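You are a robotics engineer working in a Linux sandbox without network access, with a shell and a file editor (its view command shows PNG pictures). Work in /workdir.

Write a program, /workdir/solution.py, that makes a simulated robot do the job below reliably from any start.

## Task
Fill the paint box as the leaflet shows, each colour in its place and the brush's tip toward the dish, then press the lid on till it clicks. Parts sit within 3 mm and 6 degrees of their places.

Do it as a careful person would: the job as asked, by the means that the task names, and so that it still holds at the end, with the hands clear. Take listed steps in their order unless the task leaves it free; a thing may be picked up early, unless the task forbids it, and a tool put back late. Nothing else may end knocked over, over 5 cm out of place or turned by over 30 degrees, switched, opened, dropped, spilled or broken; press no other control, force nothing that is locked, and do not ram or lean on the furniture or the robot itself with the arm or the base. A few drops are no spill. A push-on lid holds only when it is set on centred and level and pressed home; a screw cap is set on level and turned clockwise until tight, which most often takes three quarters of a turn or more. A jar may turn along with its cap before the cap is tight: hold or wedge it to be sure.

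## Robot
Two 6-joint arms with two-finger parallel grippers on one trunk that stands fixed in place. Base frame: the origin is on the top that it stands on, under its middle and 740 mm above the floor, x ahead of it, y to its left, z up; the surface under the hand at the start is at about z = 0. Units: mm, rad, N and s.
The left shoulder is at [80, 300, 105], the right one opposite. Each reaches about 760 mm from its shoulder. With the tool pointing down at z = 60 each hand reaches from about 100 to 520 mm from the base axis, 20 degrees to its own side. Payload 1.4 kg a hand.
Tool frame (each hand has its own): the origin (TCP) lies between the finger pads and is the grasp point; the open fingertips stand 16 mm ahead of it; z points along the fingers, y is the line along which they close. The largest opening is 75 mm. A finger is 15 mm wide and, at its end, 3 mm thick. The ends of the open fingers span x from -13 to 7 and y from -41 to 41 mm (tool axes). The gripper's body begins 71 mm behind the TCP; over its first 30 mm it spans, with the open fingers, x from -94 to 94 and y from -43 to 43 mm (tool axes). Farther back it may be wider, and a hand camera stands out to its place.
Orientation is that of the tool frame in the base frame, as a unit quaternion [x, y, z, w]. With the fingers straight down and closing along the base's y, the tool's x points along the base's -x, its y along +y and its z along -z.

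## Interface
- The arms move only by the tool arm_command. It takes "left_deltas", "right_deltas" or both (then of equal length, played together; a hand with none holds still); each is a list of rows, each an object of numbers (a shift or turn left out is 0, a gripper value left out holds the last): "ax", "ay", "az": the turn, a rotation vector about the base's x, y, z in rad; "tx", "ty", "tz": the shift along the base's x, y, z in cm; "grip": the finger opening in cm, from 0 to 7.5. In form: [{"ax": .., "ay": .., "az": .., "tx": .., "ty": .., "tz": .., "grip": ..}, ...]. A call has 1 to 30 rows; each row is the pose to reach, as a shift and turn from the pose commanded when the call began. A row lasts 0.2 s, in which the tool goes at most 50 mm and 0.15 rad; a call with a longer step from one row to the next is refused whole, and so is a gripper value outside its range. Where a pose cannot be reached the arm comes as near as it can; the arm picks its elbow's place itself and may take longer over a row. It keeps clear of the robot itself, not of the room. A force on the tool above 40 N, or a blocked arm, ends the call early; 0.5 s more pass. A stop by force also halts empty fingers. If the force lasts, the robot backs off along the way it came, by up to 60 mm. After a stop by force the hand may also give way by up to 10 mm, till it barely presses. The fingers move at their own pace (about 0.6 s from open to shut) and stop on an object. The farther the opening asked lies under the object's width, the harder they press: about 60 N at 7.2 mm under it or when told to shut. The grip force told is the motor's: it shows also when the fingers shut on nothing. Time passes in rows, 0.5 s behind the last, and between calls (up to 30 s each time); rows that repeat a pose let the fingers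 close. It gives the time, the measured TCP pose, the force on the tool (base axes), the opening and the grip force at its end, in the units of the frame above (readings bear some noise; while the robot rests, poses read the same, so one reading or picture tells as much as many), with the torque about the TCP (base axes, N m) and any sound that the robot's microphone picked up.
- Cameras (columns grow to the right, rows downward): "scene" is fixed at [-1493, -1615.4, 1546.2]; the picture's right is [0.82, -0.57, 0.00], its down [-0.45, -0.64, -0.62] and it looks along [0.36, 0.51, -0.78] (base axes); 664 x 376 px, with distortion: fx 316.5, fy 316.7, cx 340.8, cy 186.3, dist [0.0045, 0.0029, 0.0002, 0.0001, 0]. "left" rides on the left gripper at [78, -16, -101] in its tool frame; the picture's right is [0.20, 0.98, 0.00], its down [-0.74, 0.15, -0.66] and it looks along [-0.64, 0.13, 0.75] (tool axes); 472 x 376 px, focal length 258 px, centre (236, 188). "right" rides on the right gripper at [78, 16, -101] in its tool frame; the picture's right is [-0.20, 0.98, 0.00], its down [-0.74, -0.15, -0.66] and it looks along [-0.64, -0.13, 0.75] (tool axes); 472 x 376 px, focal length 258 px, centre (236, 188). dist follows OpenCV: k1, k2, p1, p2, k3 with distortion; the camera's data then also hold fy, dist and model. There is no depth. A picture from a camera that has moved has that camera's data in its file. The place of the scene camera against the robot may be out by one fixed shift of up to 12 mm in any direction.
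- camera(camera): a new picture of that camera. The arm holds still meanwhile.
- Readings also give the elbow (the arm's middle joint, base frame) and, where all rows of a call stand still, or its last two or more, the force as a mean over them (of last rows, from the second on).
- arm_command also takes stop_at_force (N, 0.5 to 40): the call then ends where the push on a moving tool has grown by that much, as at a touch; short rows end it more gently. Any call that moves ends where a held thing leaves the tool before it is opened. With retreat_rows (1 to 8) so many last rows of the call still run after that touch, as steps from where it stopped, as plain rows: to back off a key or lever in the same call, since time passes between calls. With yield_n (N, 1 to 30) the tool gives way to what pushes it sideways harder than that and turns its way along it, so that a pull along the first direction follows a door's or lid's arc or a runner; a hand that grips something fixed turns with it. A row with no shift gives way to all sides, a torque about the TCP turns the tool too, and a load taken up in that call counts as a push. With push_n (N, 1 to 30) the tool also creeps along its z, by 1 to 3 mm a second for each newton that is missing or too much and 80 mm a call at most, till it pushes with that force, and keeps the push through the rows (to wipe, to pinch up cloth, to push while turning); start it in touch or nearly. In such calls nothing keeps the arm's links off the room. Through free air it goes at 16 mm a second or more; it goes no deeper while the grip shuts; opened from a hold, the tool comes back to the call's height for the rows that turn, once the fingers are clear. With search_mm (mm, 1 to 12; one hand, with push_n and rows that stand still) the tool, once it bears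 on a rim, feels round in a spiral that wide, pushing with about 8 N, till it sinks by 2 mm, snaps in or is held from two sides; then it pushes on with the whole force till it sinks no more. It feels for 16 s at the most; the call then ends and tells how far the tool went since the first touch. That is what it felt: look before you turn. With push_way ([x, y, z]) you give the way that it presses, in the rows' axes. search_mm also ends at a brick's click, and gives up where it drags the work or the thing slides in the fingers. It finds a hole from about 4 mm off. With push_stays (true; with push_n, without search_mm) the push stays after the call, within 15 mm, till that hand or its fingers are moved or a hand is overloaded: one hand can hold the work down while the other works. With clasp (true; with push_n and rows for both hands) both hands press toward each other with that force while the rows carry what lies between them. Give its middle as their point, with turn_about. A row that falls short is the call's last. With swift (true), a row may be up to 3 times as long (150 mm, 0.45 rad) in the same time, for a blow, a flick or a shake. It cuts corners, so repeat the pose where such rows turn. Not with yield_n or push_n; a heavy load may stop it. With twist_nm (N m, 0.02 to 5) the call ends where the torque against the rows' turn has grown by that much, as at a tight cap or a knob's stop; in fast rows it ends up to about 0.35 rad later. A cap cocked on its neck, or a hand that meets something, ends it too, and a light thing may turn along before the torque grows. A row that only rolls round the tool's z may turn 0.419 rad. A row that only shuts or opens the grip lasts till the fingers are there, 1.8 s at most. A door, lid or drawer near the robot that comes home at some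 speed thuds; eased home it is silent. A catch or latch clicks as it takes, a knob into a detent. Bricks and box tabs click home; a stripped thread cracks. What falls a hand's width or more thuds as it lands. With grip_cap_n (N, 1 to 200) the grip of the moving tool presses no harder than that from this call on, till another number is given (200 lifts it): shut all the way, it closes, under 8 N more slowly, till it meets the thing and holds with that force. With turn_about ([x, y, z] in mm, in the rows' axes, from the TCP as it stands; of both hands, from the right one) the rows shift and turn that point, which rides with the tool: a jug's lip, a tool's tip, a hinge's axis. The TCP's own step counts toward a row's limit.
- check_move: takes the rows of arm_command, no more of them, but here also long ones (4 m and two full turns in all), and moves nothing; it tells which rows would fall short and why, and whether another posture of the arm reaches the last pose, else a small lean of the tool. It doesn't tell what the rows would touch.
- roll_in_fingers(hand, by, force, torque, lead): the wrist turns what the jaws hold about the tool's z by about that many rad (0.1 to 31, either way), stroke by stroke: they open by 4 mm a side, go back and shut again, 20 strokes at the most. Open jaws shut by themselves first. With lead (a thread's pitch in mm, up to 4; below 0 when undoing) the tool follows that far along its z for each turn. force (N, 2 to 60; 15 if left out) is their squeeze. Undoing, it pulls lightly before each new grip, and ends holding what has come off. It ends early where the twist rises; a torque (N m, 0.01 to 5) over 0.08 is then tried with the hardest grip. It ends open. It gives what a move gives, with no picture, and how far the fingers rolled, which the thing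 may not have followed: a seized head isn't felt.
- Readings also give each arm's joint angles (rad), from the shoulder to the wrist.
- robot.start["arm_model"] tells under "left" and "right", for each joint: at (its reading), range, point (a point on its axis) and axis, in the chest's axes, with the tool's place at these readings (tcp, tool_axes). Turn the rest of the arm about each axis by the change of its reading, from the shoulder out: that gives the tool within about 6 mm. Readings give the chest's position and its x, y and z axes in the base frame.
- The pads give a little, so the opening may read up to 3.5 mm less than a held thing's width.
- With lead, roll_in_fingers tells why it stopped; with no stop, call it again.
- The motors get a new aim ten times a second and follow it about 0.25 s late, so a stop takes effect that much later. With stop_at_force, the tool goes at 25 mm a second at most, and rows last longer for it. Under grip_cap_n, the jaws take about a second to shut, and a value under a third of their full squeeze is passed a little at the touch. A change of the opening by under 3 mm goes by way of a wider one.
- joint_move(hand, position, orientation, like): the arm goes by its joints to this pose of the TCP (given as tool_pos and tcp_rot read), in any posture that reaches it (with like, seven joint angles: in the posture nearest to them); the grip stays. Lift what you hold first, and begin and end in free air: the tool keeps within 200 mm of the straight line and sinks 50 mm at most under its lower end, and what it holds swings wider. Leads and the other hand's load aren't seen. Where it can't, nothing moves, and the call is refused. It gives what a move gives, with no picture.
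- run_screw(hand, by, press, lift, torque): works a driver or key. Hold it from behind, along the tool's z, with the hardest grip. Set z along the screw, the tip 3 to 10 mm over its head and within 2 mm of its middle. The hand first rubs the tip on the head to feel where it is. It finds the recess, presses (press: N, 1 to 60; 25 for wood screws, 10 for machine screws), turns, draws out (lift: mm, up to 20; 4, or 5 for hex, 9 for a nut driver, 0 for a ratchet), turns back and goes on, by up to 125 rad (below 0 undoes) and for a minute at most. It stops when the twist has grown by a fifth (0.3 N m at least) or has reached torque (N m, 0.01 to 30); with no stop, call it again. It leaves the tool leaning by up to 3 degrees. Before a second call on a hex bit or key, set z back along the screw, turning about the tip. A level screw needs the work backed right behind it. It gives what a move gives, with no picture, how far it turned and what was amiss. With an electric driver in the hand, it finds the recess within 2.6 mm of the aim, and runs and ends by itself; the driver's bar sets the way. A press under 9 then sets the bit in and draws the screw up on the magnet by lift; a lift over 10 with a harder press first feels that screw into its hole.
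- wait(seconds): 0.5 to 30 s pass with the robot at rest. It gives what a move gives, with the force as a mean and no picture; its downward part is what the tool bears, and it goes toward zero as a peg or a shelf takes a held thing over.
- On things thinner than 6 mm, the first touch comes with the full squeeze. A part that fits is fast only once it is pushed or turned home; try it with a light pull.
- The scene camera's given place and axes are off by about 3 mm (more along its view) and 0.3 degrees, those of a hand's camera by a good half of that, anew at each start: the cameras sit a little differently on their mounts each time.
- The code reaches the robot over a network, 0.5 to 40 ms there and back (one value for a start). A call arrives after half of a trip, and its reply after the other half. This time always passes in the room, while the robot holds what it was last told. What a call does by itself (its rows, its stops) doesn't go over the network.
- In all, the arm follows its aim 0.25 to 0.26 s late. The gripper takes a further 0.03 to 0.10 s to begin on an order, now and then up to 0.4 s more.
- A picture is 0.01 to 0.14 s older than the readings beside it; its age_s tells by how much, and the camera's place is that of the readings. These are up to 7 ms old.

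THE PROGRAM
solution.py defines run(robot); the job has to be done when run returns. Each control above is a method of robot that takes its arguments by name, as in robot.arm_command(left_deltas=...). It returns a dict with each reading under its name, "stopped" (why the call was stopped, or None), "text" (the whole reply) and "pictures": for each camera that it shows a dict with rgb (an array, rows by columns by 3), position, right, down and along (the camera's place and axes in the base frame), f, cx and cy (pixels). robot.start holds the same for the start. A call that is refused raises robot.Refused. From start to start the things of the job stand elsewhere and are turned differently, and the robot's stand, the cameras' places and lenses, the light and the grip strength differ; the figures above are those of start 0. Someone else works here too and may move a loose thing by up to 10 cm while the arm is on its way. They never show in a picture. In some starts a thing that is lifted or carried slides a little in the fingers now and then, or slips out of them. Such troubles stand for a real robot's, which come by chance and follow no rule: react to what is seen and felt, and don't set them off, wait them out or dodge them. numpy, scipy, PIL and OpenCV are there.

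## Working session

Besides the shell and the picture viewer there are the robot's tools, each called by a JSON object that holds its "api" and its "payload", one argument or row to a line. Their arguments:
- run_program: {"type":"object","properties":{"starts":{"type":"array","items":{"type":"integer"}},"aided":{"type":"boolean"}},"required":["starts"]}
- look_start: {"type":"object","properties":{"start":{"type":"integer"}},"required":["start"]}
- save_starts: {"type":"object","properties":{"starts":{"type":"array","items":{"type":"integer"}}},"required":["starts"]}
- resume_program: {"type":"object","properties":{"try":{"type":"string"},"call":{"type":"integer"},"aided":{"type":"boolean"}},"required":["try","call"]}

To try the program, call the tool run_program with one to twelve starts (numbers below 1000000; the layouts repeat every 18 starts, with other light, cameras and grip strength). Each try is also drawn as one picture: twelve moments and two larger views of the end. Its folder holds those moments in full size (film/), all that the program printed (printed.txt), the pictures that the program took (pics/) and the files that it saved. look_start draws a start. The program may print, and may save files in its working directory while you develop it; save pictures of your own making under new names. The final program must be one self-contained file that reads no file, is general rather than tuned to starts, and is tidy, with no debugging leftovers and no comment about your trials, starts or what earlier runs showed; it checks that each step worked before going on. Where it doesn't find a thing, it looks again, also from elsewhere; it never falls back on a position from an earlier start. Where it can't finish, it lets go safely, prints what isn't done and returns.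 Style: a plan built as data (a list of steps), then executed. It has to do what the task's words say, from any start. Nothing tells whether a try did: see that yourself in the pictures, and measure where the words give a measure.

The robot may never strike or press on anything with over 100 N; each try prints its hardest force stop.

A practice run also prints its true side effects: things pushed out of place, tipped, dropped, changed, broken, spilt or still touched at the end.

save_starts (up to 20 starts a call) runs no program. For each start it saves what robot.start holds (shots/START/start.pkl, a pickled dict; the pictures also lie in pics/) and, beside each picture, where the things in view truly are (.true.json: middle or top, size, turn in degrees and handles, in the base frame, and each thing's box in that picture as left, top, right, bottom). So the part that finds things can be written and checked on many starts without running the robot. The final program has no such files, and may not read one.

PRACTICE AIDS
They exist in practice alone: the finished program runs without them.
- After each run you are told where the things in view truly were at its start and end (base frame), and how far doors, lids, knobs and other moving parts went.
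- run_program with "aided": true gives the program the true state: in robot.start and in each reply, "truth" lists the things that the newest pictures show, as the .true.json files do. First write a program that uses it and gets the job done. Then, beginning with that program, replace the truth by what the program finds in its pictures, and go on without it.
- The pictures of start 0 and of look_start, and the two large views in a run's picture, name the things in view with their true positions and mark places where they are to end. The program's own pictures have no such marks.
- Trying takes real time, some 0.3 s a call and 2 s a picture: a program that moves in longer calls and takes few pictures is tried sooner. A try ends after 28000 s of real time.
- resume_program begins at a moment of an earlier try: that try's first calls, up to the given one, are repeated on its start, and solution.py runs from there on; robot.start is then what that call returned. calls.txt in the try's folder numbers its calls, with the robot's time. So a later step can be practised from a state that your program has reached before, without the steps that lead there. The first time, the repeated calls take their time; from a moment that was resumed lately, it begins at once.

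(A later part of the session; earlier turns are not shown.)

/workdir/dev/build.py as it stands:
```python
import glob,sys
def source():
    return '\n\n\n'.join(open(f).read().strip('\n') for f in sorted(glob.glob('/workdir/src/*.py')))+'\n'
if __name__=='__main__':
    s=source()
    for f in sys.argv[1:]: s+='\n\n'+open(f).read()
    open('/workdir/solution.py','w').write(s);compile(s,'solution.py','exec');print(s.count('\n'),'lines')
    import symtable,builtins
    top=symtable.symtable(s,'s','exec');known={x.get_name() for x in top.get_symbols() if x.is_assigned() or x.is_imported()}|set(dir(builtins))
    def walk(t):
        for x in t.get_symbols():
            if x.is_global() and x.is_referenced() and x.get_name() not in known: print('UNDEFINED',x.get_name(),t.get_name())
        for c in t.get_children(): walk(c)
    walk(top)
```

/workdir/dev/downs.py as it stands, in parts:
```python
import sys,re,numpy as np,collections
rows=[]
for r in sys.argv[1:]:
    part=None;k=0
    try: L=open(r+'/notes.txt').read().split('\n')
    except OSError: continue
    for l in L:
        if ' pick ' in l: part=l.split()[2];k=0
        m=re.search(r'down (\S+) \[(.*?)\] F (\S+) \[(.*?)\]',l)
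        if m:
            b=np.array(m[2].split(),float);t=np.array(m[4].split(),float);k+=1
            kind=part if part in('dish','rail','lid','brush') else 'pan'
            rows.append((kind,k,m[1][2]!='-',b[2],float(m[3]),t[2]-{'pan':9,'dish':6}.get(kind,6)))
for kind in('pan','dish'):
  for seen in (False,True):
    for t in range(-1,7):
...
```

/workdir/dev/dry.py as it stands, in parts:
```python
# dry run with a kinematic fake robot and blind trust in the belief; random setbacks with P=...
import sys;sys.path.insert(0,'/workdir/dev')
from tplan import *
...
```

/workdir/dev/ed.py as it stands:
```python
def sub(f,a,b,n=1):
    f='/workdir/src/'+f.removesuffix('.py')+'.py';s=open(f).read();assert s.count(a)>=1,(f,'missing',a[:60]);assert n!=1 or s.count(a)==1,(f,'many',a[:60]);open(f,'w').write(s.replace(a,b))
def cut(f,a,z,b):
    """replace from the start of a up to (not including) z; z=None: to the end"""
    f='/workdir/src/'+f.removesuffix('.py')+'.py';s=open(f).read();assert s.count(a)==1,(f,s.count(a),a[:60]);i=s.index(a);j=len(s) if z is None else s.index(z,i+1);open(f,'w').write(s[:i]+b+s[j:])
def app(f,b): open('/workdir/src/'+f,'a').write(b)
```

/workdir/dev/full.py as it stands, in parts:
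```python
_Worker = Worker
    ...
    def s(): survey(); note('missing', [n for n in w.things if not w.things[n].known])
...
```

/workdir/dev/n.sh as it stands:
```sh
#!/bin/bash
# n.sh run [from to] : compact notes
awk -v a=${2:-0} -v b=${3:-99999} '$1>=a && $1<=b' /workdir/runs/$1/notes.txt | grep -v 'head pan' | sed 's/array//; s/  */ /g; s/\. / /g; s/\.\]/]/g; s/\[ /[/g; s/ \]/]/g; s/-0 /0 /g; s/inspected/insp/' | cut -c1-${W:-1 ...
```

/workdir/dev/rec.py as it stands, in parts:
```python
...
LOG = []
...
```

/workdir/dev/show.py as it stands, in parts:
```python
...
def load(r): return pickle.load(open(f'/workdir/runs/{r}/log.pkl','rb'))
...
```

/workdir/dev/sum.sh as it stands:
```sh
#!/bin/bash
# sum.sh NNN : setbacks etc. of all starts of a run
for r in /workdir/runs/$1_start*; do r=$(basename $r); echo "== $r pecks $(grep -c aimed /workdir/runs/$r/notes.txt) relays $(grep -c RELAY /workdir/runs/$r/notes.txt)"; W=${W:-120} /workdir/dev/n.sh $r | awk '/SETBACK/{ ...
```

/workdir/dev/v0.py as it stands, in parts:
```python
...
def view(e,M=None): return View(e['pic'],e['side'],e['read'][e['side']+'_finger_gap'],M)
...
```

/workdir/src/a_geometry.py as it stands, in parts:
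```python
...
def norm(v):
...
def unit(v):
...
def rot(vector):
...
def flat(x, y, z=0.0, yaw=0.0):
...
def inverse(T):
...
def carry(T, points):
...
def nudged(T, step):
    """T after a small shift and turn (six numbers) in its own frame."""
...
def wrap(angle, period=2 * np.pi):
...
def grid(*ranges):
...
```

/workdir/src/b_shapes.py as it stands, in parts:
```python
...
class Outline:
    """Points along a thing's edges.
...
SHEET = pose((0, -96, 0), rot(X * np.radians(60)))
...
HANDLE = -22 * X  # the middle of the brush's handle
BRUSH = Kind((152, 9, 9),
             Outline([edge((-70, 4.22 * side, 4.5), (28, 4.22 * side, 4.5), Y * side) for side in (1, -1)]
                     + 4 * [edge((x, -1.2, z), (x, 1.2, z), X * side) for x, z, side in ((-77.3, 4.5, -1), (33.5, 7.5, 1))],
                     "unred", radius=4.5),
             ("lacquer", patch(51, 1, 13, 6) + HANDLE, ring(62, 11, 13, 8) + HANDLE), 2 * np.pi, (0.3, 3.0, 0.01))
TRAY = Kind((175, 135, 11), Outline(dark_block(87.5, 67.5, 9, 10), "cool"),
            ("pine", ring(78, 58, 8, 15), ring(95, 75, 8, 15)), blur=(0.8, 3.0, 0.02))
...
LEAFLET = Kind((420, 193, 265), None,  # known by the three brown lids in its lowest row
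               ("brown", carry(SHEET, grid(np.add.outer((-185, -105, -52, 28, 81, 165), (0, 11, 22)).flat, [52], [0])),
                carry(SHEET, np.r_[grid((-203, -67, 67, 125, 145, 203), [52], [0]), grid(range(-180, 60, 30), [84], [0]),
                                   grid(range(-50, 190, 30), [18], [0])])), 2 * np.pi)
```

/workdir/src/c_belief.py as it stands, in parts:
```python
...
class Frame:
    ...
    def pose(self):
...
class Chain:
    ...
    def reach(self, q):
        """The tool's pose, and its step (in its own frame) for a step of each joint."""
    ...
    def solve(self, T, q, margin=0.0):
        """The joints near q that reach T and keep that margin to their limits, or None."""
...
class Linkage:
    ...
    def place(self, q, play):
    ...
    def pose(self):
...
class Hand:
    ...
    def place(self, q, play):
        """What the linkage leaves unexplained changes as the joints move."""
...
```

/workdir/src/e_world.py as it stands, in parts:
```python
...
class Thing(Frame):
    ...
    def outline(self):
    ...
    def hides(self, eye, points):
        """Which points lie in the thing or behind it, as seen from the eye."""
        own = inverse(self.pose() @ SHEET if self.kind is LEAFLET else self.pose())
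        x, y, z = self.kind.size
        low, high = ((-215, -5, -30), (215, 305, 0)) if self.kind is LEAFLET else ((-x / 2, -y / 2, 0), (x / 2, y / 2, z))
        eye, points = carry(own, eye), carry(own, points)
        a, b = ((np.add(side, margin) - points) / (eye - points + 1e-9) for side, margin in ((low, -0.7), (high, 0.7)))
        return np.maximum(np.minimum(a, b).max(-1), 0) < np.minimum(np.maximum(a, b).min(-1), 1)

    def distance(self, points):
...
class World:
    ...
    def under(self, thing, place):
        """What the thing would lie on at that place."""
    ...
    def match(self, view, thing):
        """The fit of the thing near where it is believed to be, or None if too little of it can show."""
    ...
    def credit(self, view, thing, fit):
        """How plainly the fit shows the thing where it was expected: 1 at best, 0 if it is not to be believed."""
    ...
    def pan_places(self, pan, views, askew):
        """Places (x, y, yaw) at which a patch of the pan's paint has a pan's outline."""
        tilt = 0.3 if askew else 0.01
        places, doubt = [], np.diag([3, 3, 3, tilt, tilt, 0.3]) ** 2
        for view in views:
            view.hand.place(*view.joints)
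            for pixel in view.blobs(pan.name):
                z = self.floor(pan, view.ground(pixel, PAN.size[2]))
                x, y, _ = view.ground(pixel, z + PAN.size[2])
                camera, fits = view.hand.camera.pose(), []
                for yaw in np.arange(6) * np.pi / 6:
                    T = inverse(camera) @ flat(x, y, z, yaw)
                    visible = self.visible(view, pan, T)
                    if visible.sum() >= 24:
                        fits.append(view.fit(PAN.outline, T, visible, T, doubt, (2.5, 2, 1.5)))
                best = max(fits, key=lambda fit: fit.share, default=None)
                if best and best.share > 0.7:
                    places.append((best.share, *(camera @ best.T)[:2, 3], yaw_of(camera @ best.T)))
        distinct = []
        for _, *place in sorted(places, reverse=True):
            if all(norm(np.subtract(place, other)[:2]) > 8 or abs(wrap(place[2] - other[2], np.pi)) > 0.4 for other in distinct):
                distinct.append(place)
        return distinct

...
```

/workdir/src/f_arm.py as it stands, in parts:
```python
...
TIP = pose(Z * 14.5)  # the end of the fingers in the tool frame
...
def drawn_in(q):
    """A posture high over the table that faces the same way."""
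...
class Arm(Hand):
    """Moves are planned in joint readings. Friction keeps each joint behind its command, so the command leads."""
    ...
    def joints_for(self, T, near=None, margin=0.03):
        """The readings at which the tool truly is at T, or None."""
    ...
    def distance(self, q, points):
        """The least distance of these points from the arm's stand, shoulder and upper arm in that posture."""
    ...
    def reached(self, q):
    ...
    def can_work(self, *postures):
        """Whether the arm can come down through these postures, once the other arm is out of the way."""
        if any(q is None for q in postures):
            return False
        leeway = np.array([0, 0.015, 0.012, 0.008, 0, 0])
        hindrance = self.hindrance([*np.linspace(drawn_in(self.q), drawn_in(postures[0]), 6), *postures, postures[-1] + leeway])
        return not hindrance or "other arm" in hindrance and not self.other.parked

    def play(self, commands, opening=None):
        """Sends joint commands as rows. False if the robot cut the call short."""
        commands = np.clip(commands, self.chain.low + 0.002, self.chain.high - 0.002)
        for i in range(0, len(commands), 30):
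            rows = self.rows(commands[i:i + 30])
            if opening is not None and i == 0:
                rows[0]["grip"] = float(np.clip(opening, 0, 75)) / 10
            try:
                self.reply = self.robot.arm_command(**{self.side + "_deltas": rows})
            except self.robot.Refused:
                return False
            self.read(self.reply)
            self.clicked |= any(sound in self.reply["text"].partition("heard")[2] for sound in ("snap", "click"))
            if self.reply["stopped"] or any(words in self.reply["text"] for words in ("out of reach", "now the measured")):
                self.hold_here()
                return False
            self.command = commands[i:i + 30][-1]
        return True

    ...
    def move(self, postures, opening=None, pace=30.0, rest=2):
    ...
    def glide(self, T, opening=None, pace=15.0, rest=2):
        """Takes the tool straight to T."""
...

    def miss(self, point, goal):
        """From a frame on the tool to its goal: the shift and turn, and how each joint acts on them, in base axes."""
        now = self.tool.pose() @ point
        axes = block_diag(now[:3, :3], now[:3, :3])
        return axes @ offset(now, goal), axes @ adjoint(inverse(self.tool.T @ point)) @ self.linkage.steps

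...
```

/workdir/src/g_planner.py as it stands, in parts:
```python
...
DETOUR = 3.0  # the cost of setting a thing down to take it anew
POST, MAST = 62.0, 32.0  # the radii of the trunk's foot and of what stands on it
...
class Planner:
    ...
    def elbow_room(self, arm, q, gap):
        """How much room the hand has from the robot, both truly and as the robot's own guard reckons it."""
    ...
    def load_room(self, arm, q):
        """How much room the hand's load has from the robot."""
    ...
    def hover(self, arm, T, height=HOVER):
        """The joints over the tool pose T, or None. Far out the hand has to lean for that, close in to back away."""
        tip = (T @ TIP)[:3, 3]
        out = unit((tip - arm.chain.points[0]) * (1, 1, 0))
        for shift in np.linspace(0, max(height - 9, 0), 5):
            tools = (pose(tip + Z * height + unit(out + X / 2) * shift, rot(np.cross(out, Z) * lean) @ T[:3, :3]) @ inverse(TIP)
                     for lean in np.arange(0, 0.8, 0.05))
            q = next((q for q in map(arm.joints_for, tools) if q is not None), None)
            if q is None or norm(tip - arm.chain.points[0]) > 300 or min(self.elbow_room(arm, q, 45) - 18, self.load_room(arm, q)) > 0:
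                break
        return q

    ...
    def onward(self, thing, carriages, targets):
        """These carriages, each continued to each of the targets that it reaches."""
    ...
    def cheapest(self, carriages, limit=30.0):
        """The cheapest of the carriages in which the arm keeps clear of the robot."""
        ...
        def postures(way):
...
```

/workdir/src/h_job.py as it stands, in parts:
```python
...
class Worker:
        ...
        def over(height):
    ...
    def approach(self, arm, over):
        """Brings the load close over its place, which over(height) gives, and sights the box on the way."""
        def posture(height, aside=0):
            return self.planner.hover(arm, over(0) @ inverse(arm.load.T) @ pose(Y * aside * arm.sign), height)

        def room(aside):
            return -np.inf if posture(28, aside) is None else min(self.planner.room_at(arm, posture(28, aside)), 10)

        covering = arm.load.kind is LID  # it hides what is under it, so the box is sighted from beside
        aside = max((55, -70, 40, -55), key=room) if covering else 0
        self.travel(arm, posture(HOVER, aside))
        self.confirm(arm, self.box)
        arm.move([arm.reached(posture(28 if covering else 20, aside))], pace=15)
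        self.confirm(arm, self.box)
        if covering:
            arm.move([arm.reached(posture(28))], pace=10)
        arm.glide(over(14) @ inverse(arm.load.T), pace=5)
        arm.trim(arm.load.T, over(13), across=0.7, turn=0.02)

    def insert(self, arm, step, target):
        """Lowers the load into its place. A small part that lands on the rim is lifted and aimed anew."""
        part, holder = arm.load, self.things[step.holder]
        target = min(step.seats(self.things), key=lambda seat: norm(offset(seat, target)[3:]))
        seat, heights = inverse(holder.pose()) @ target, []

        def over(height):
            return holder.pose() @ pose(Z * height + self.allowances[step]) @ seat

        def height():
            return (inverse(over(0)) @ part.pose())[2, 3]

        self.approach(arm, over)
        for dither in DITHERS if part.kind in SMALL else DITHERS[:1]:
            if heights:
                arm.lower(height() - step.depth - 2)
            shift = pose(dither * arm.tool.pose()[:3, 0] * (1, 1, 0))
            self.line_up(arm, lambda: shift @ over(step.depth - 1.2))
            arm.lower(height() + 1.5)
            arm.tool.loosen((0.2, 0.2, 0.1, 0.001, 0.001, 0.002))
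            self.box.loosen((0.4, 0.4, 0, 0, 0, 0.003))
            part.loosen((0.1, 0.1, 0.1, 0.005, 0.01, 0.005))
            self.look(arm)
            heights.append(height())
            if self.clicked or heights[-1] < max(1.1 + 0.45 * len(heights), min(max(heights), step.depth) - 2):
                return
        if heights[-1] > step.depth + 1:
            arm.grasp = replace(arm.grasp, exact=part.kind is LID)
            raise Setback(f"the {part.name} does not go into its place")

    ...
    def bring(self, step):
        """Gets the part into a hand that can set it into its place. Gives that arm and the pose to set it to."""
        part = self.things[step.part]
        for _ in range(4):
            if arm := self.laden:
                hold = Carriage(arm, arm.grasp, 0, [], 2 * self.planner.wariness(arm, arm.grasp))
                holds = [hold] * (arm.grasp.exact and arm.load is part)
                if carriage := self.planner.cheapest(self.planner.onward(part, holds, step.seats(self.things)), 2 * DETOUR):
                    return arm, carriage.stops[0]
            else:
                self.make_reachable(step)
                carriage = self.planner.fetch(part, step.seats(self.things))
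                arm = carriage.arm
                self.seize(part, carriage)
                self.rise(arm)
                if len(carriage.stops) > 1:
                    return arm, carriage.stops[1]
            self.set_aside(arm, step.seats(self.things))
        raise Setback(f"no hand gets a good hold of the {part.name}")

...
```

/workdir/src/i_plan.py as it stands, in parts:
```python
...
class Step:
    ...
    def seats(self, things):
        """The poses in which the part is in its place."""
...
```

```bash
cd /workdir && cat src/a_geometry.py | head -40; awk 'length>120{print FILENAME":"FNR": "$0}' src/*.py; python3 -m pyflakes solution.py 2>&1 | head -3
```

```text
import itertools
from collections import Counter, defaultdict
from contextlib import suppress
from dataclasses import dataclass, replace
from functools import cache, cached_property

import cv2
import numpy as np
from scipy.linalg import block_diag
from scipy.spatial.transform import Rotation

# ---------------------------------------------------------------- geometry (mm, rad)

X, Y, Z = np.eye(3)
DOWN = np.diag([-1.0, 1.0, -1.0])
AREA = np.array([(-20, -520), (720, 780)])  # the corners of the part of the table that is searched


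def norm(v):
    return np.linalg.norm(v, axis=-1)


def unit(v):
    return v / np.maximum(norm(v), 1e-9)[..., None]


def rot(vector):
    return cv2.Rodrigues(np.asarray(vector, float))[0]


def rotvec(matrix):
    return Rotation.from_matrix(matrix).as_rotvec()


def pose(place=(0, 0, 0), axes=np.eye(3)):
    T = np.eye(4)
    T[:3, :3], T[:3, 3] = axes, place
    return T


src/b_shapes.py:104:            blur=(0.1, 1.3, 0.01), held=Outline(rim(6.8, 8.3, 10.8, 1, 1, 2) + 2 * rim(8, 9.5, 0.9, -1, 1, 2), "white", 1))
src/b_shapes.py:111:                      + 4 * [edge((x, -1.2, z), (x, 1.2, z), X * side) for x, z, side in ((-77.3, 4.5, -1), (33.5, 7.5, 1))],
src/b_shapes.py:119:                 carry(SHEET, np.r_[grid((-203, -67, 67, 125, 145, 203), [52], [0]), grid(range(-180, 60, 30), [84], [0]),
src/e_world.py:32:         low, high = ((-215, -5, -30), (215, 305, 0)) if self.kind is LEAFLET else ((-x / 2, -y / 2, 0), (x / 2, y / 2, z))
src/e_world.py:65:         tops = [4.0 if other.kind is TRAY else other.pose()[2, 3] + other.kind.size[2] for other in self.under(thing, place)]
src/e_world.py:139:         """Corrects the belief by the thing's outline, and gives the fit's credit, or None if the thing is out of view."""
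src/e_world.py:235:             if all(norm(np.subtract(place, other)[:2]) > 8 or abs(wrap(place[2] - other[2], np.pi)) > 0.4 for other in distinct):
src/e_world.py:271:                 peaks.append((peaks[-1][0], *carry(flat(x, y, 0, yaw), 2 * HANDLE * (thing.kind is BRUSH))[:2], yaw + np.pi))
src/e_world.py:283:             seen = {other: fit for other in family if (fit := self.match(view, other)) and self.credit(view, other, fit)}
src/f_arm.py:105:         hindrance = self.hindrance([*np.linspace(drawn_in(self.q), drawn_in(postures[0]), 6), *postures, postures[-1] + leeway])
src/f_arm.py:121:             if self.reply["stopped"] or any(words in self.reply["text"] for words in ("out of reach", "now the measured")):
src/f_arm.py:174:         learnt = self.friction + 0.4 * moved * np.clip((command - self.q - lead) * way, -0.004, 0.004) * [way < 0, way > 0]
src/g_planner.py:76:         return sum((past.arm is arm and past.grasp is grasp) + (past.grasp.width == grasp.width) / 2 for past in self.failures)
src/g_planner.py:106:         return min(norm(points[:, :2]).min() - MAST, *(other.distance(q if other is arm else PARK, points) for other in self.arms))
src/g_planner.py:131:             tools = (pose(tip + Z * height + unit(out + X / 2) * shift, rot(np.cross(out, Z) * lean) @ T[:3, :3]) @ inverse(TIP)
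src/g_planner.py:134:             if q is None or norm(tip - arm.chain.points[0]) > 300 or min(self.elbow_room(arm, q, 45) - 18, self.load_room(arm, q)) > 0:
src/g_planner.py:139:         """The cost and the width of the opening with which the fingers best pass between the thing and its neighbours."""
src/g_planner.py:232:         """A pose on the bare table that the held thing can be left at, to be brought to one of the targets from there."""
src/g_planner.py:240:                 carriage.cost += min(end.cost + self.strain(end.arm, spot @ end.grasp.T, end.grasp.width + 14) for end in ends)
src/g_planner.py:251:         return filter(arm.can_work, sorted(postures, key=lambda q: abs(q[5]) - min(self.elbow_room(arm, q, arm.gap), 25) / 10))
src/g_planner.py:256:         least = min(self.clearance(arm, T, arm.gap, arm.load), (T @ TIP)[2, 3] - 28, self.elbow_room(arm, q, arm.gap) - 4)
src/g_planner.py:271:             return [q for a, b in zip([arm.q] + way, way) for q in np.linspace(a, b, int(abs(b - a).max() / 0.12) + 3)[1:]]
src/g_planner.py:276:         ways = [[*middle, goal] for middle in middles] + [[backed_off(arm.q), *middle, backed_off(goal), goal] for middle in middles]
src/h_job.py:7: MORE_LOOKOUTS = [(turn, -0.3, 1.95, 1.45, 1.57, 1.9 * roll) for turn in (-1.5, -0.9, -0.3, 0.3, 0.9) for roll in (-1, 0, 1)] \
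src/h_job.py:49:             arm.move([arm.reached(self.planner.hover(arm, T, height)) for height in np.linspace(0, missing, 4)[1:]], pace=8)
src/h_job.py:317:                 if carriage := self.planner.cheapest(self.planner.onward(part, holds, step.seats(self.things)), 2 * DETOUR):
python3.13: No module named pyflakes
```

{"api": "run_program", "payload": {
  "starts": [54,55,56,57,60,63,68,70],
  "aided": true
}}

```text
start 54: the program ran to its end; ended at 1011 s after 839 calls; force stops 0; side effects: none; picture: runs/028_start54/film.png
truly, at the start (base frame, mm): paint box middle [194.0, 157.0, 5.0], turned 171.0 degrees; pan rail middle [373.0, 118.0, 4.0], turned -79.0 degrees; brown paint pan middle [404.0, -136.0, 6.0], turned -139.0 degrees; black paint pan middle [565.0, 306.0, 6.0], turned -53.0 degrees; mixing dish middle [433.0, -52.0, 6.0], turned -105.0 degrees; paint brush middle [423.0, 347.0, 13.0], turned -84.0 degrees; paint box lid middle [455.0, 120.0, 10.0], turned -87.0 degrees; grey paint pan middle [326.0, 340.0, 10.0], turned -83.0 degrees; brush rest middle [421.0, 369.0, 6.0], turned -84.0 degrees; paint pan tray middle [299.0, 390.0, 6.0], turned -90.0 degrees; paint pan tray middle [200.0, -96.0, 6.0], turned -90.0 degrees; paint box leaflet middle [607.0, 33.0, 133.0], turned -91.0 degrees
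truly, at the end (base frame, mm): paint box middle [168.0, 139.0, 5.0], turned -180.0 degrees; paint box lid middle [168.0, 139.0, 15.0], turned 0.0 degrees; paint pan tray middle [299.0, 390.0, 6.0], turned -90.0 degrees; paint pan tray middle [198.0, -98.0, 6.0], turned -90.0 degrees
The paint box is filled and its lid has clicked shut.
calls 839 pics 173 cpu 71

start 55: the program ran to its end; ended at 895 s after 756 calls; force stops 0; side effects: none; picture: runs/028_start55/film.png
truly, at the start (base frame, mm): paint box middle [262.0, 144.0, 5.0], turned -83.0 degrees; pan rail middle [372.0, 140.0, 4.0], turned -89.0 degrees; red paint pan middle [324.0, 376.0, 10.0], turned 173.0 degrees; blue paint pan middle [411.0, 316.0, 6.0], turned 104.0 degrees; teal paint pan middle [383.0, 273.0, 6.0], turned -64.0 degrees; brown paint pan middle [432.0, 133.0, 6.0], turned -34.0 degrees; black paint pan middle [463.0, 510.0, 6.0], turned 86.0 degrees; paint brush middle [472.0, 362.0, 13.0], turned -89.0 degrees; paint box lid middle [497.0, 99.0, 10.0], turned -87.0 degrees; brush rest middle [472.0, 384.0, 6.0], turned -89.0 degrees; paint pan tray middle [277.0, 378.0, 6.0], turned -90.0 degrees; paint pan tray middle [299.0, -100.0, 6.0], turned -90.0 degrees; paint box leaflet middle [643.0, 145.0, 133.0], turned -90.0 degrees
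truly, at the end (base frame, mm): paint box lid middle [268.0, 154.0, 15.0], turned -84.0 degrees; paint pan tray middle [277.0, 378.0, 6.0], turned -90.0 degrees; paint pan tray middle [299.0, -100.0, 6.0], turned -90.0 degrees
The paint box is filled and its lid has clicked shut.
calls 756 pics 165 cpu 56

start 56: the program ran to its end; ended at 1072 s after 901 calls; force stops 0; side effects: none; picture: runs/028_start56/film.png
truly, at the start (base frame, mm): paint box middle [234.0, 186.0, 5.0], turned 6.0 degrees; pan rail middle [500.0, 357.0, 4.0], turned -89.0 degrees; mixing dish middle [380.0, 107.0, 6.0], turned -72.0 degrees; paint brush middle [421.0, 332.0, 13.0], turned -90.0 degrees; paint box lid middle [468.0, 88.0, 10.0], turned 80.0 degrees; brush rest middle [421.0, 354.0, 6.0], turned -90.0 degrees; grey paint pan middle [326.0, 340.0, 10.0], turned -83.0 degrees; paint pan tray middle [299.0, 390.0, 6.0], turned -90.0 degrees; paint pan tray middle [299.0, -100.0, 6.0], turned -90.0 degrees; paint box leaflet middle [634.0, 92.0, 133.0], turned -91.0 degrees
truly, at the end (base frame, mm): paint box lid middle [220.0, 186.0, 15.0], turned -174.0 degrees; paint pan tray middle [299.0, 390.0, 6.0], turned -90.0 degrees; grey paint pan middle [326.0, 340.0, 10.0], turned -83.0 degrees; brush rest middle [421.0, 354.0, 6.0], turned -90.0 degrees; paint pan tray middle [299.0, -100.0, 6.0], turned -90.0 degrees
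The paint box is filled and its lid has clicked shut.
calls 901 pics 197 cpu 68

start 57: the program ran to its end; ended at 1086 s after 914 calls; force stops 0; side effects: none; picture: runs/028_start57/film.png
truly, at the start (base frame, mm): paint box middle [241.0, 189.0, 5.0], turned 85.0 degrees; pan rail middle [334.0, 154.0, 4.0], turned -91.0 degrees; yellow paint pan middle [456.0, 289.0, 6.0], turned -26.0 degrees; red paint pan middle [394.0, 481.0, 6.0], turned -48.0 degrees; teal paint pan middle [106.0, 471.0, 6.0], turned -115.0 degrees; mixing dish middle [377.0, -73.0, 6.0], turned 123.0 degrees; paint brush middle [393.0, 352.0, 13.0], turned -94.0 degrees; paint box lid middle [415.0, 107.0, 10.0], turned -87.0 degrees; brush rest middle [394.0, 374.0, 6.0], turned -94.0 degrees; paint box leaflet middle [593.0, 195.0, 133.0], turned -90.0 degrees; paint pan tray middle [249.0, 440.0, 6.0], turned -90.0 degrees; paint pan tray middle [249.0, -50.0, 6.0], turned -90.0 degrees
truly, at the end (base frame, mm): paint box middle [238.0, 191.0, 5.0], turned 86.0 degrees; paint box lid middle [238.0, 191.0, 15.0], turned -94.0 degrees; grey paint pan middle [276.0, 390.0, 10.0], turned -83.0 degrees; paint pan tray middle [249.0, 440.0, 6.0], turned -90.0 degrees; brush rest middle [394.0, 374.0, 6.0], turned -94.0 degrees; paint pan tray middle [251.0, -47.0, 6.0], turned -90.0 degrees; paint box leaflet middle [593.0, 195.0, 133.0], turned -90.0 degrees
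The paint box is filled and its lid has clicked shut.
calls 914 pics 196 cpu 82

start 60: the program ran to its end; ended at 1128 s after 930 calls; force stops 0; side effects: none; picture: runs/028_start60/film.png
truly, at the start (base frame, mm): paint box middle [294.0, 145.0, 5.0], turned -90.0 degrees; pan rail middle [371.0, 151.0, 4.0], turned -94.0 degrees; orange paint pan middle [375.0, 19.0, 6.0], turned -78.0 degrees; red paint pan middle [349.0, 290.0, 6.0], turned 91.0 degrees; pink paint pan middle [161.0, -94.0, 6.0], turned 162.0 degrees; purple paint pan middle [404.0, -57.0, 6.0], turned 35.0 degrees; teal paint pan middle [213.0, 96.0, 6.0], turned -82.0 degrees; green paint pan middle [166.0, -226.0, 6.0], turned 177.0 degrees; brown paint pan middle [121.0, -93.0, 6.0], turned 116.0 degrees; black paint pan middle [322.0, 404.0, 10.0], turned -20.0 degrees; mixing dish middle [462.0, -62.0, 6.0], turned -5.0 degrees; paint brush middle [487.0, 368.0, 13.0], turned -105.0 degrees; paint box lid middle [456.0, 103.0, 10.0], turned -88.0 degrees; grey paint pan middle [326.0, 340.0, 10.0], turned -83.0 degrees; brush rest middle [493.0, 390.0, 6.0], turned -105.0 degrees; paint pan tray middle [299.0, 390.0, 6.0], turned -90.0 degrees
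truly, at the end (base frame, mm): paint box middle [292.0, 147.0, 5.0], turned -90.0 degrees; paint box lid middle [292.0, 147.0, 15.0], turned -90.0 degrees; paint pan tray middle [299.0, 390.0, 6.0], turned -90.0 degrees; grey paint pan middle [326.0, 340.0, 10.0], turned -83.0 degrees; brush rest middle [494.0, 389.0, 6.0], turned -105.0 degrees; paint pan tray middle [299.0, -100.0, 6.0], turned -90.0 degrees
The paint box is filled and its lid has clicked shut.
calls 930 pics 194 cpu 75

start 63: the program ran to its end; ended at 1081 s after 893 calls; force stops 0; side effects: none; picture: runs/028_start63/film.png
truly, at the start (base frame, mm): paint box middle [204.0, 119.0, 5.0], turned -35.0 degrees; pan rail middle [386.0, 180.0, 4.0], turned -86.0 degrees; blue paint pan middle [479.0, 468.0, 6.0], turned 8.0 degrees; brown paint pan middle [481.0, -152.0, 6.0], turned 32.0 degrees; paint brush middle [416.0, 373.0, 13.0], turned -104.0 degrees; paint box lid middle [467.0, 148.0, 10.0], turned -93.0 degrees; grey paint pan middle [326.0, 340.0, 10.0], turned -83.0 degrees; brush rest middle [422.0, 394.0, 6.0], turned -104.0 degrees; paint pan tray middle [299.0, 390.0, 6.0], turned -90.0 degrees; paint pan tray middle [341.0, -118.0, 6.0], turned -86.0 degrees; paint box leaflet middle [634.0, 176.0, 133.0], turned -91.0 degrees
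truly, at the end (base frame, mm): paint box lid middle [192.0, 117.0, 15.0], turned 147.0 degrees; paint pan tray middle [299.0, 390.0, 6.0], turned -90.0 degrees; paint pan tray middle [341.0, -118.0, 6.0], turned -86.0 degrees
The paint box is filled and its lid has clicked shut.
calls 893 pics 193 cpu 61

start 68: the program ran to its end; ended at 1263 s after 1050 calls; force stops 0; side effects: none; picture: runs/028_start68/film.png
truly, at the start (base frame, mm): paint box middle [290.0, 30.0, 5.0], turned -89.0 degrees; pan rail middle [376.0, 41.0, 4.0], turned -93.0 degrees; yellow paint pan middle [478.0, 202.0, 6.0], turned 164.0 degrees; orange paint pan middle [362.0, -230.0, 6.0], turned -141.0 degrees; green paint pan middle [396.0, -146.0, 6.0], turned -66.0 degrees; brown paint pan middle [342.0, -364.0, 6.0], turned -95.0 degrees; black paint pan middle [362.0, 214.0, 6.0], turned 162.0 degrees; mixing dish middle [457.0, -174.0, 6.0], turned -147.0 degrees; paint brush middle [443.0, 306.0, 13.0], turned -87.0 degrees; paint box lid middle [456.0, 43.0, 10.0], turned -87.0 degrees; brush rest middle [442.0, 328.0, 6.0], turned -87.0 degrees; paint pan tray middle [284.0, 288.0, 6.0], turned -62.0 degrees; paint pan tray middle [277.0, -223.0, 6.0], turned -83.0 degrees; paint box leaflet middle [618.0, 59.0, 133.0], turned -87.0 degrees
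truly, at the end (base frame, mm): paint box lid middle [291.0, 30.0, 15.0], turned -90.0 degrees; paint pan tray middle [282.0, 289.0, 6.0], turned -62.0 degrees; paint pan tray middle [277.0, -223.0, 6.0], turned -83.0 degrees
The paint box is filled and its lid has clicked shut.
calls 1050 pics 194 cpu 83

start 70: the program ran to its end; ended at 1002 s after 835 calls; force stops 0; side effects: none; picture: runs/028_start70/film.png
truly, at the start (base frame, mm): paint box middle [307.0, 52.0, 5.0], turned -87.0 degrees; pan rail middle [379.0, 60.0, 4.0], turned -90.0 degrees; orange paint pan middle [493.0, -185.0, 6.0], turned -21.0 degrees; purple paint pan middle [443.0, -118.0, 6.0], turned -63.0 degrees; blue paint pan middle [420.0, 410.0, 6.0], turned -71.0 degrees; green paint pan middle [432.0, -199.0, 6.0], turned 36.0 degrees; black paint pan middle [386.0, 228.0, 6.0], turned -154.0 degrees; paint brush middle [457.0, 259.0, 13.0], turned -122.0 degrees; paint box lid middle [436.0, 50.0, 10.0], turned -90.0 degrees; brush rest middle [468.0, 278.0, 6.0], turned -122.0 degrees; paint pan tray middle [299.0, 290.0, 6.0], turned -90.0 degrees; paint pan tray middle [299.0, -200.0, 6.0], turned -90.0 degrees; paint box leaflet middle [637.0, 25.0, 133.0], turned -90.0 degrees
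truly, at the end (base frame, mm): paint box lid middle [306.0, 51.0, 15.0], turned -86.0 degrees; paint pan tray middle [299.0, 290.0, 6.0], turned -90.0 degrees; paint pan tray middle [299.0, -200.0, 6.0], turned -90.0 degrees
The paint box is filled and its lid has clicked shut.
calls 835 pics 173 cpu 69
```

```bash
cd /workdir; dev/sum.sh 028 | grep -v -E "heard: snap|^[0-9][0-9] REVIEWED|missing"; python3 dev/downs.py runs/028*; grep -h "pick box" runs/028*/notes.txt
```

```text
== 028_start54 pecks 14 relays 1
145 search yellow True [131 304 0] [135.0, 308.0, 6.0]
774 REVIEWED {}
== 028_start55 pecks 15 relays 0
291 ! purple gone
659 REVIEWED {}
680 REPLY stopped in row 10 (left hand): the held thing left the tool; the commanded pose is now the measured one ['stop
680 ! left arm was stopped on its way
688 search lid True [495 100 0] [499.0, 98.0, 10.0]
== 028_start56 pecks 19 relays 4
450 search blue True [121 325 0] [129.0, 323.0, 6.0]
824 REVIEWED {}
== 028_start57 pecks 17 relays 4
719 down B-B [-0.5 -0.8 5.9 1.2 -1.6 0] F 8.0 [-30.9 -16.2 9 0 2 20]
719 ! brush does not go into its place
852 REVIEWED {}
== 028_start60 pecks 16 relays 3
166 ! orange gone
371 insp BRP (3.7, ([-1.4, -0.3, 2.4, -0.1, 8.8, -1.1])) [-28 8 9 0 20 25]
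371 ! purple notflat
754 ! brush gone
760 search brush True [479 381 8] [487.0, 368.0, 13.0]
863 REVIEWED {}
== 028_start63 pecks 17 relays 0
112 insp BRR (4.1, ([1.8, 0.1, 2 , -0.2, -1.2, 0.2])) [-15.2 7.7 6 0 1 18]
112 ! rail notflat
163 insp BRR (3.3, ([-1.7, -0.2, 1.5, -0.1, 1 , 0])) [-19.6 7 6 0 1 18]
163 ! rail notflat
221 insp BRR (4.1, ([1.8, 0.1, 2 , -0.1, -1.2, 0.2])) [-15.8 7.4 6 0 1 18]
221 ! rail notflat
836 REVIEWED {}
== 028_start68 pecks 17 relays 1
78 ! rail gone
87 search rail True [369 88 0] [363.0, 87.0, 4.0]
719 ! black is not between the fingers
826 down B-B [1 0.9 5.6 0.2 0.6 -0.1] F 7.3 [-28.3 -14.5 11 -1 0 20]
826 ! brush does not go into its place
991 REVIEWED {}
== 028_start70 pecks 15 relays 1
753 REVIEWED {}
761 ! lid gone
pan unseen true 0 78 [-1.5 -0.5  0.4  0.9  1.2  1.3  2.3]
pan unseen true 1 3 [-0.2 -0.2  0.3]
pan unseen true 3 2 [2.6 2.6]
pan unseen true 4 4 [1.6 1.9 2.6 2.6]
pan seen true 4 2 [5.2 6. ]
dish unseen true 0 6 [-0.1  0.4  0.6  1.   1.4  1.6]
dish unseen true 1 3 [0.4 2.4 2.6]
dish unseen true 2 1 [2.2]
dish seen true 4 2 [5.1 5.6]
709 pick box left direct cost 0.0 grasp 0.0 56 72.0 [185. 156.  -0.]
```

```bash
cd /workdir && W=110 dev/n.sh 028_start63 66 290; for r in runs/028*; do grep -A2 -m1 "pick rail" $r/notes.txt | tail -2 | tr -s ' ' | cut -c1-100; done; cat > /tmp/p.py <<'E'
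_l=Arm.lower
def lower(s,d):
    if s.load and d>0 and len(LOG)<290:
        B=WK[0].box.pose();q=s.q;a=(inverse(B)@s.load.pose())[:3,3];st=B[:3,:3].T@s.miss(s.load.T,np.eye(4))[1][:3,1];_l(s,d)
        print(len(LOG),round(d,1),a,(inverse(B)@s.load.pose())[:3,3],st/-st[2],((s.q-q)*1e3).round(1),s.reply[s.side+'_wrist_force'])
    else: _l(s,d)
    if len(LOG)>290: raise SystemExit
Arm.lower=lower
WK=[];_W=Worker
def Worker(r): WK.append(_W(r));WK[0].withdraw=lambda:0;return WK[0]
E
cp runs/028_start63/notes.txt /tmp/notes.bak; PATCH=/tmp/p.py python3 dev/replay.py 028_start63 | tr -s ' '; cp /tmp/notes.bak runs/028_start63/notes.txt
```

```text
66 REVIEWED {}
71 pick rail left direct cost 0.1 grasp 0.0 26 42.0 [380 178 0]
97 aimed BRR [-2 0.4 8.1 -0.6 -0.7 0]
99 down BRR [-1.4 0.1 3.7 -1.2 0.9 0.2] F 7.2 [-15.2 7.7 6 0 2 19]
112 insp BRR (4.1, ([1.8, 0.1, 2 , -0.2, -1.2, 0.2])) [-15.2 7.7 6 0 1 18]
112 SETBACK the rail does not lie flat in its place
119 pick rail right direct cost 0.5 grasp 0.0 26 42.0 [188 135 9]
152 aimed BRR [-1.1 0.8 7.7 -0.2 0.2 0.1]
155 down BRR [-1.1 -0.3 2.6 -0.8 0.6 -0] F 4.3 [-19.6 7 7 0 1 18]
163 insp BRR (3.3, ([-1.7, -0.2, 1.5, -0.1, 1 , 0])) [-19.6 7 6 0 1 18]
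163 SETBACK the rail does not lie flat in its place
170 pick rail left direct cost 1.0 grasp 0.0 26 42.0 [185 137 8]
206 aimed BRR [1.4 -0.1 7 0 0.8 0.1]
208 down BRR [1.4 -0.1 4 0.3 -0.7 0.1] F 8.8 [-16 7.1 8 0 1 18]
221 insp BRR (4.1, ([1.8, 0.1, 2 , -0.1, -1.2, 0.2])) [-15.8 7.4 6 0 1 18]
221 SETBACK the rail does not lie flat in its place
228 pick rail left direct cost 2.2 grasp 0.7 26 42.0 [187 134 9]
260 aimed BRR [1.4 -0.5 7.6 0.2 0.2 -0]
262 down BRR [1 -0.3 3.3 0.7 -1.1 -0] F 9.3 [-15.8 7.4 6 0 2 19]
270 insp BRR (0.1, ([-0.3, 0.3, 0 , -0.4, 0 , -0])) [-18.1 7.1 6 0 0 14]
275 pick yellow left direct cost 3.1 grasp 0.0 19 35.0 [264 546 -0]
111 aimed BRR [-1.3 1. 6.6 -0.6 -0.7 0. ]
113 down BRR [-0.2 0.2 -0.1 -1.5 -2.1 0.3] F 4.6 [-18.5 8.2 6. 0. 2. 18. ]
109 aimed BRR [-0.6 -0.8 7.1 0.4 -0.7 -0.1]
111 down BRR [ 0.3 0.4 1.5 1.3 -1.2 0. ] F 6.1 [-18.1 8.3 6. 0. 2. 17. ]
95 aimed BRR [-1.6 1.2 7.4 -0.8 -0.6 0. ]
97 down BRR [ 0. -0.5 0.7 -2.4 -1.8 0.3] F 8.1 [-17.3 7.8 7. 0. 2. 16. ]
99 aimed BRR [-0.5 -0.8 6.5 0.5 -0.4 -0.1]
102 down BRR [ 0.7 0.8 0.4 2.4 -1. 0. ] F 8.1 [-16.7 7.6 6. 0. 2. 16. ]
94 aimed BRR [-0.7 -1. 6.8 0.6 -0.3 0.1]
97 down BRR [ 0.1 0.4 1.1 1.7 -0.8 0.1] F 7.6 [-17. 7. 6. 0. 2. 16.]
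97 aimed BRR [-2. 0.4 8.1 -0.6 -0.7 0. ]
99 down BRR [-1.4 0.1 3.7 -1.2 0.9 0.2] F 7.2 [-15.2 7.7 6. 0. 2. 19. ]
78 SETBACK the rail is not where it was
81 searching rail
100 aimed BRR [ 0.1 -0.1 5.8 -0. 0.4 0.1]
104 down BRR [-0.4 0. 1.2 0.1 0.7 -0. ] F 4.5 [-17.7 6.9 7. 0. 1. 16. ]
98 9.6 [-15.55 7.13 14.89] [-17.98 7.76 7.45] [-0.45 0.13 -1. ] [-1.3 44.2 -3.9 -3.6 -0.3 -0.2] [0.6, 0.9, 7.2]
154 9.2 [-18.69 8.27 14.54] [-18.6 7.18 9.15] [ 0.07 -0.2 -1. ] [ 1.2 14.5 0.3 -2.3 -0.4 0.3] [-0.3, -2.0, 4.3]
207 8.5 [-16.17 7.36 13.76] [-17.01 7.7 8.2 ] [-0.46 0.13 -1. ] [ 0.8 37.9 -7. 0.4 -0. 0.6] [0.3, 0.8, 8.8]
261 9.1 [-16.1 7.05 14.4 ] [-17.45 7.39 7.79] [-0.46 0.12 -1. ] [ 3.4 41.2 -6. -0.6 0.2 1.4] [0.2, 0.3, 9.3]
```

```bash
cd /workdir && sed -n 40,99p src/a_geometry.py; cat > /tmp/e.py <<'E'
import sys;sys.path.insert(0,'/workdir/dev')
from ed import *
sub('h_job','if heights[-1] > step.depth + 1:','if heights[-1] > step.depth + step.proud / 2:')
sub('h_job','arm.glide(over(14) @ inverse(arm.load.T), pace=5)','arm.glide(arm.poised(over(0) @ inverse(arm.load.T), 14), pace=5)')
sub('f_arm','''    def miss(self, point, goal):''','''    def poised(self, T, height):
        """The tool's pose that high over T, tilted so that the shoulder and the wrist alone can take it down to T."""
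        steps = self.chain.reach(self.reached(self.joints_for(T, self.q, 0)))[1][:, [1, 3, 4]]
        return nudged(T, steps @ np.linalg.solve(steps[:3], T[2, :3] * height))

    def miss(self, point, goal):''')
# tidy
sub('b_shapes','''           blur=(0.1, 1.3, 0.01), held=Outline(''','''           blur=(0.1, 1.3, 0.01),
           held=Outline(''')
sub('b_shapes','''X * side) for x, z, side in ((-77.3, 4.5, -1), (33.5, 7.5, 1))],
                     "unred", radius=4.5),''','''X * side)
                            for x, z, side in ((-77.3, 4.5, -1), (33.5, 7.5, 1))], "unred", radius=4.5),''')
sub('b_shapes','''[52], [0]), grid(range(-180, 60, 30), [84], [0]),
                                   grid(range(-50, 190, 30), [18], [0])])), 2 * np.pi)''','''[52], [0]),
                                   grid(range(-180, 60, 30), [84], [0]),
                                   grid(range(-50, 190, 30), [18], [0])])), 2 * np.pi)''')
sub('e_world','''        own = inverse(self.pose() @ SHEET if self.kind is LEAFLET else self.pose())
        x, y, z = self.kind.size
        low, high = ((-215, -5, -30), (215, 305, 0)) if self.kind is LEAFLET else ((-x / 2, -y / 2, 0), (x / 2, y / 2, z))
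''','''        x, y, z = self.kind.size
        if self.kind is LEAFLET:
            own, low, high = inverse(self.pose() @ SHEET), (-215, -5, -30), (215, 305, 0)
        else:
            own, low, high = inverse(self.pose()), (-x / 2, -y / 2, 0), (x / 2, y / 2, z)
''')
sub('e_world','''        tops = [4.0 if other.kind is TRAY else other.pose()[2, 3] + other.kind.size[2] for other in self.under(thing, place)]
        return max(tops, default=0.0)
''','''        return max((4.0 if other.kind is TRAY else other.pose()[2, 3] + other.kind.size[2]
                    for other in self.under(thing, place)), default=0.0)
''')
sub('e_world',"Corrects the belief by the thing's outline, and gives the fit's credit, or None if the thing is out of view.","Corrects the belief by the thing's outline. Gives the fit's credit, or None if the thing is out of view.")
sub('e_world','''        for _, *place in sorted(places, reverse=True):
            if all(norm(np.subtract(place, other)[:2]) > 8 or abs(wrap(place[2] - other[2], np.pi)) > 0.4 for other in distinct):
                distinct.append(place)
''','''        for _, x, y, yaw in sorted(places, reverse=True):
            if all(np.hypot(x - a, y - b) > 8 or abs(wrap(yaw - turn, np.pi)) > 0.4 for a, b, turn in distinct):
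                distinct.append((x, y, yaw))
''')
sub('e_world','''                peaks.append((peaks[-1][0], *carry(flat(x, y, 0, yaw), 2 * HANDLE * (thing.kind is BRUSH))[:2], yaw + np.pi))
''','''                reversed_middle = carry(flat(x, y, 0, yaw), 2 * HANDLE * (thing.kind is BRUSH))
                peaks.append((peaks[-1][0], *reversed_middle[:2], yaw + np.pi))
''')
sub('e_world','''            seen = {other: fit for other in family if (fit := self.match(view, other)) and self.credit(view, other, fit)}
''','''            seen = {other: fit for other in family
                    if (fit := self.match(view, other)) and self.credit(view, other, fit)}
''')
sub('f_arm','''        leeway = np.array([0, 0.015, 0.012, 0.008, 0, 0])
        hindrance = self.hindrance([*np.linspace(drawn_in(self.q), drawn_in(postures[0]), 6), *postures, postures[-1] + leeway])
''','''        beyond = postures[-1] + (0, 0.015, 0.012, 0.008, 0, 0)
        hindrance = self.hindrance([*np.linspace(drawn_in(self.q), drawn_in(postures[0]), 6), *postures, beyond])
''')
sub('f_arm','''            self.clicked |= any(sound in self.reply["text"].partition("heard")[2] for sound in ("snap", "click"))
            if self.reply["stopped"] or any(words in self.reply["text"] for words in ("out of reach", "now the measured")):
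''','''            text = self.reply["text"]
            self.clicked |= any(sound in text.partition("heard")[2] for sound in ("snap", "click"))
            if self.reply["stopped"] or "out of reach" in text or "now the measured" in text:
''')
sub('f_arm','''        learnt = self.friction + 0.4 * moved * np.clip((command - self.q - lead) * way, -0.004, 0.004) * [way < 0, way > 0]
        self.friction = np.clip(learnt, 0.003, 0.03)
''','''        shortfall = moved * np.clip((command - self.q - lead) * way, -0.004, 0.004)
        self.friction = np.clip(self.friction + 0.4 * shortfall * [way < 0, way > 0], 0.003, 0.03)
''')
sub('g_planner','''(past.grasp.width == grasp.width) / 2 for past in self.failures)''','''(past.grasp.width == grasp.width) / 2
                   for past in self.failures)''')
sub('g_planner','''- MAST, *(other.distance(''','''- MAST,
                   *(other.distance(''')
sub('g_planner','''            tools = (pose(tip + Z * height + unit(out + X / 2) * shift, rot(np.cross(out, Z) * lean) @ T[:3, :3]) @ inverse(TIP)
                     for lean in np.arange(0, 0.8, 0.05))
            q = next((q for q in map(arm.joints_for, tools) if q is not None), None)
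            if q is None or norm(tip - arm.chain.points[0]) > 300 or min(self.elbow_room(arm, q, 45) - 18, self.load_room(arm, q)) > 0:
''','''            place = tip + Z * height + unit(out + X / 2) * shift
            tools = (pose(place, rot(np.cross(out, Z) * lean) @ T[:3, :3]) @ inverse(TIP)
                     for lean in np.arange(0, 0.8, 0.05))
            q = next((q for q in map(arm.joints_for, tools) if q is not None), None)
            if q is None or far or min(self.elbow_room(arm, q, 45) - 18, self.load_room(arm, q)) > 0:
''')
sub('g_planner','''        out = unit((tip - arm.chain.points[0]) * (1, 1, 0))
''','''        out, far = unit((tip - arm.chain.points[0]) * (1, 1, 0)), norm(tip - arm.chain.points[0]) > 300
''')
sub('g_planner','The cost and the width of the opening with which the fingers best pass between the thing and its neighbours.','The cost and width of the opening with which the fingers best pass between the thing and its neighbours.')
sub('g_planner','A pose on the bare table that the held thing can be left at, to be brought to one of the targets from there.','A pose on the bare table to leave the held thing at, from which it can be brought to one of the targets.')
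sub('g_planner','''end.grasp.width + 14) for end in ends)''','''end.grasp.width + 14)
                                     for end in ends)''')
sub('g_planner','''        return filter(arm.can_work, sorted(postures, key=lambda q: abs(q[5]) - min(self.elbow_room(arm, q, arm.gap), 25) / 10))
''','''        postures.sort(key=lambda q: abs(q[5]) - min(self.elbow_room(arm, q, arm.gap), 25) / 10)
        return filter(arm.can_work, postures)
''')
sub('g_planner','''(T @ TIP)[2, 3] - 28, self.elbow_room(''','''(T @ TIP)[2, 3] - 28,
                    self.elbow_room(''')
sub('g_planner','''            return [q for a, b in zip([arm.q] + way, way) for q in''','''            return [q for a, b in zip([arm.q] + way, way)
                    for q in''')
sub('g_planner','''        ways = [[*middle, goal] for middle in middles] + [[backed_off''','''        ways = [[*middle, goal] for middle in middles]
        ways += [[backed_off''')
sub('h_job','''[(turn, -0.3, 1.95, 1.45, 1.57, 1.9 * roll) for turn in (-1.5, -0.9, -0.3, 0.3, 0.9) for roll in (-1, 0, 1)] \\''','''[(turn, -0.3, 1.95, 1.45, 1.57, roll)
                 for turn in (-1.5, -0.9, -0.3, 0.3, 0.9) for roll in (-1.9, 0, 1.9)] \\''')
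sub('h_job','''            arm.move([arm.reached(self.planner.hover(arm, T, height)) for height in np.linspace(0, missing, 4)[1:]], pace=8)
''','''            heights = np.linspace(0, missing, 4)[1:]
            arm.move([arm.reached(self.planner.hover(arm, T, height)) for height in heights], pace=8)
''')
sub('h_job','''                holds = [hold] * (arm.grasp.exact and arm.load is part)
                if carriage := self.planner.cheapest(self.planner.onward(part, holds, step.seats(self.things)), 2 * DETOUR):
''','''                endings = self.planner.onward(part, [hold], step.seats(self.things))
                if arm.load is part and arm.grasp.exact and (carriage := self.planner.cheapest(endings, 2 * DETOUR)):
''')
E
python3 /tmp/e.py; awk 'length>120{print FILENAME":"FNR": "$0}' src/*.py; python3 dev/build.py dev/rec.py dev/full.py; P=.02 python3 dev/dry.py 0 2 2>&1 | tail -5 | cut -c1-200
```

```text
def flat(x, y, z=0.0, yaw=0.0):
    return pose((x, y, z), rot(Z * yaw))


def inverse(T):
    return pose(-T[:3, :3].T @ T[:3, 3], T[:3, :3].T)


def carry(T, points):
    return np.asarray(points, float) @ T[:3, :3].T + T[:3, 3]


def nudged(T, step):
    """T after a small shift and turn (six numbers) in its own frame."""
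    return T @ pose(step[:3], rot(step[3:]))


def offset(T, other):
    """The step for which nudged(T, step) is other."""
    D = inverse(T) @ other
    return np.r_[D[:3, 3], rotvec(D[:3, :3])]


def adjoint(T):
    """Turns a step in the frame T into the same step in the frame that T is given in."""
    R = T[:3, :3]
    return np.block([[R, np.cross(T[:3, 3], R.T).T], [np.zeros((3, 3)), R]])


def yaw_of(T):
    return np.arctan2(T[1, 0] - T[0, 1], T[0, 0] + T[1, 1])


def tilt_of(T):
    return np.arccos(np.clip(T[2, 2], -1, 1))


def wrap(angle, period=2 * np.pi):
    return (angle + period / 2) % period - period / 2


def off_line(points, a, b):
    """How far the points lie from the line between a and b."""
    return norm(points - a - np.outer(np.clip((points - a) @ unit(b - a), 0, norm(b - a)), unit(b - a)))


def off_block(points, half):
    """How far the points lie outside a block round the origin with these half sides; below 0 inside it."""
    beyond = abs(points) - half
    return norm(np.maximum(beyond, 0)) + np.minimum(beyond.max(-1), 0)


def grid(*ranges):
    return np.array(list(itertools.product(*ranges)), float)


def swung(a, b):
    """The turn about the origin that takes the direction a to the direction b."""
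    return pose(axes=rot(np.cross(unit(a), unit(b))))
2036 lines
The paint box is filled and its lid has clicked shut.
2 313 calls 27 s
The paint box is filled and its lid has clicked shut.
0 333 calls 33 s
```

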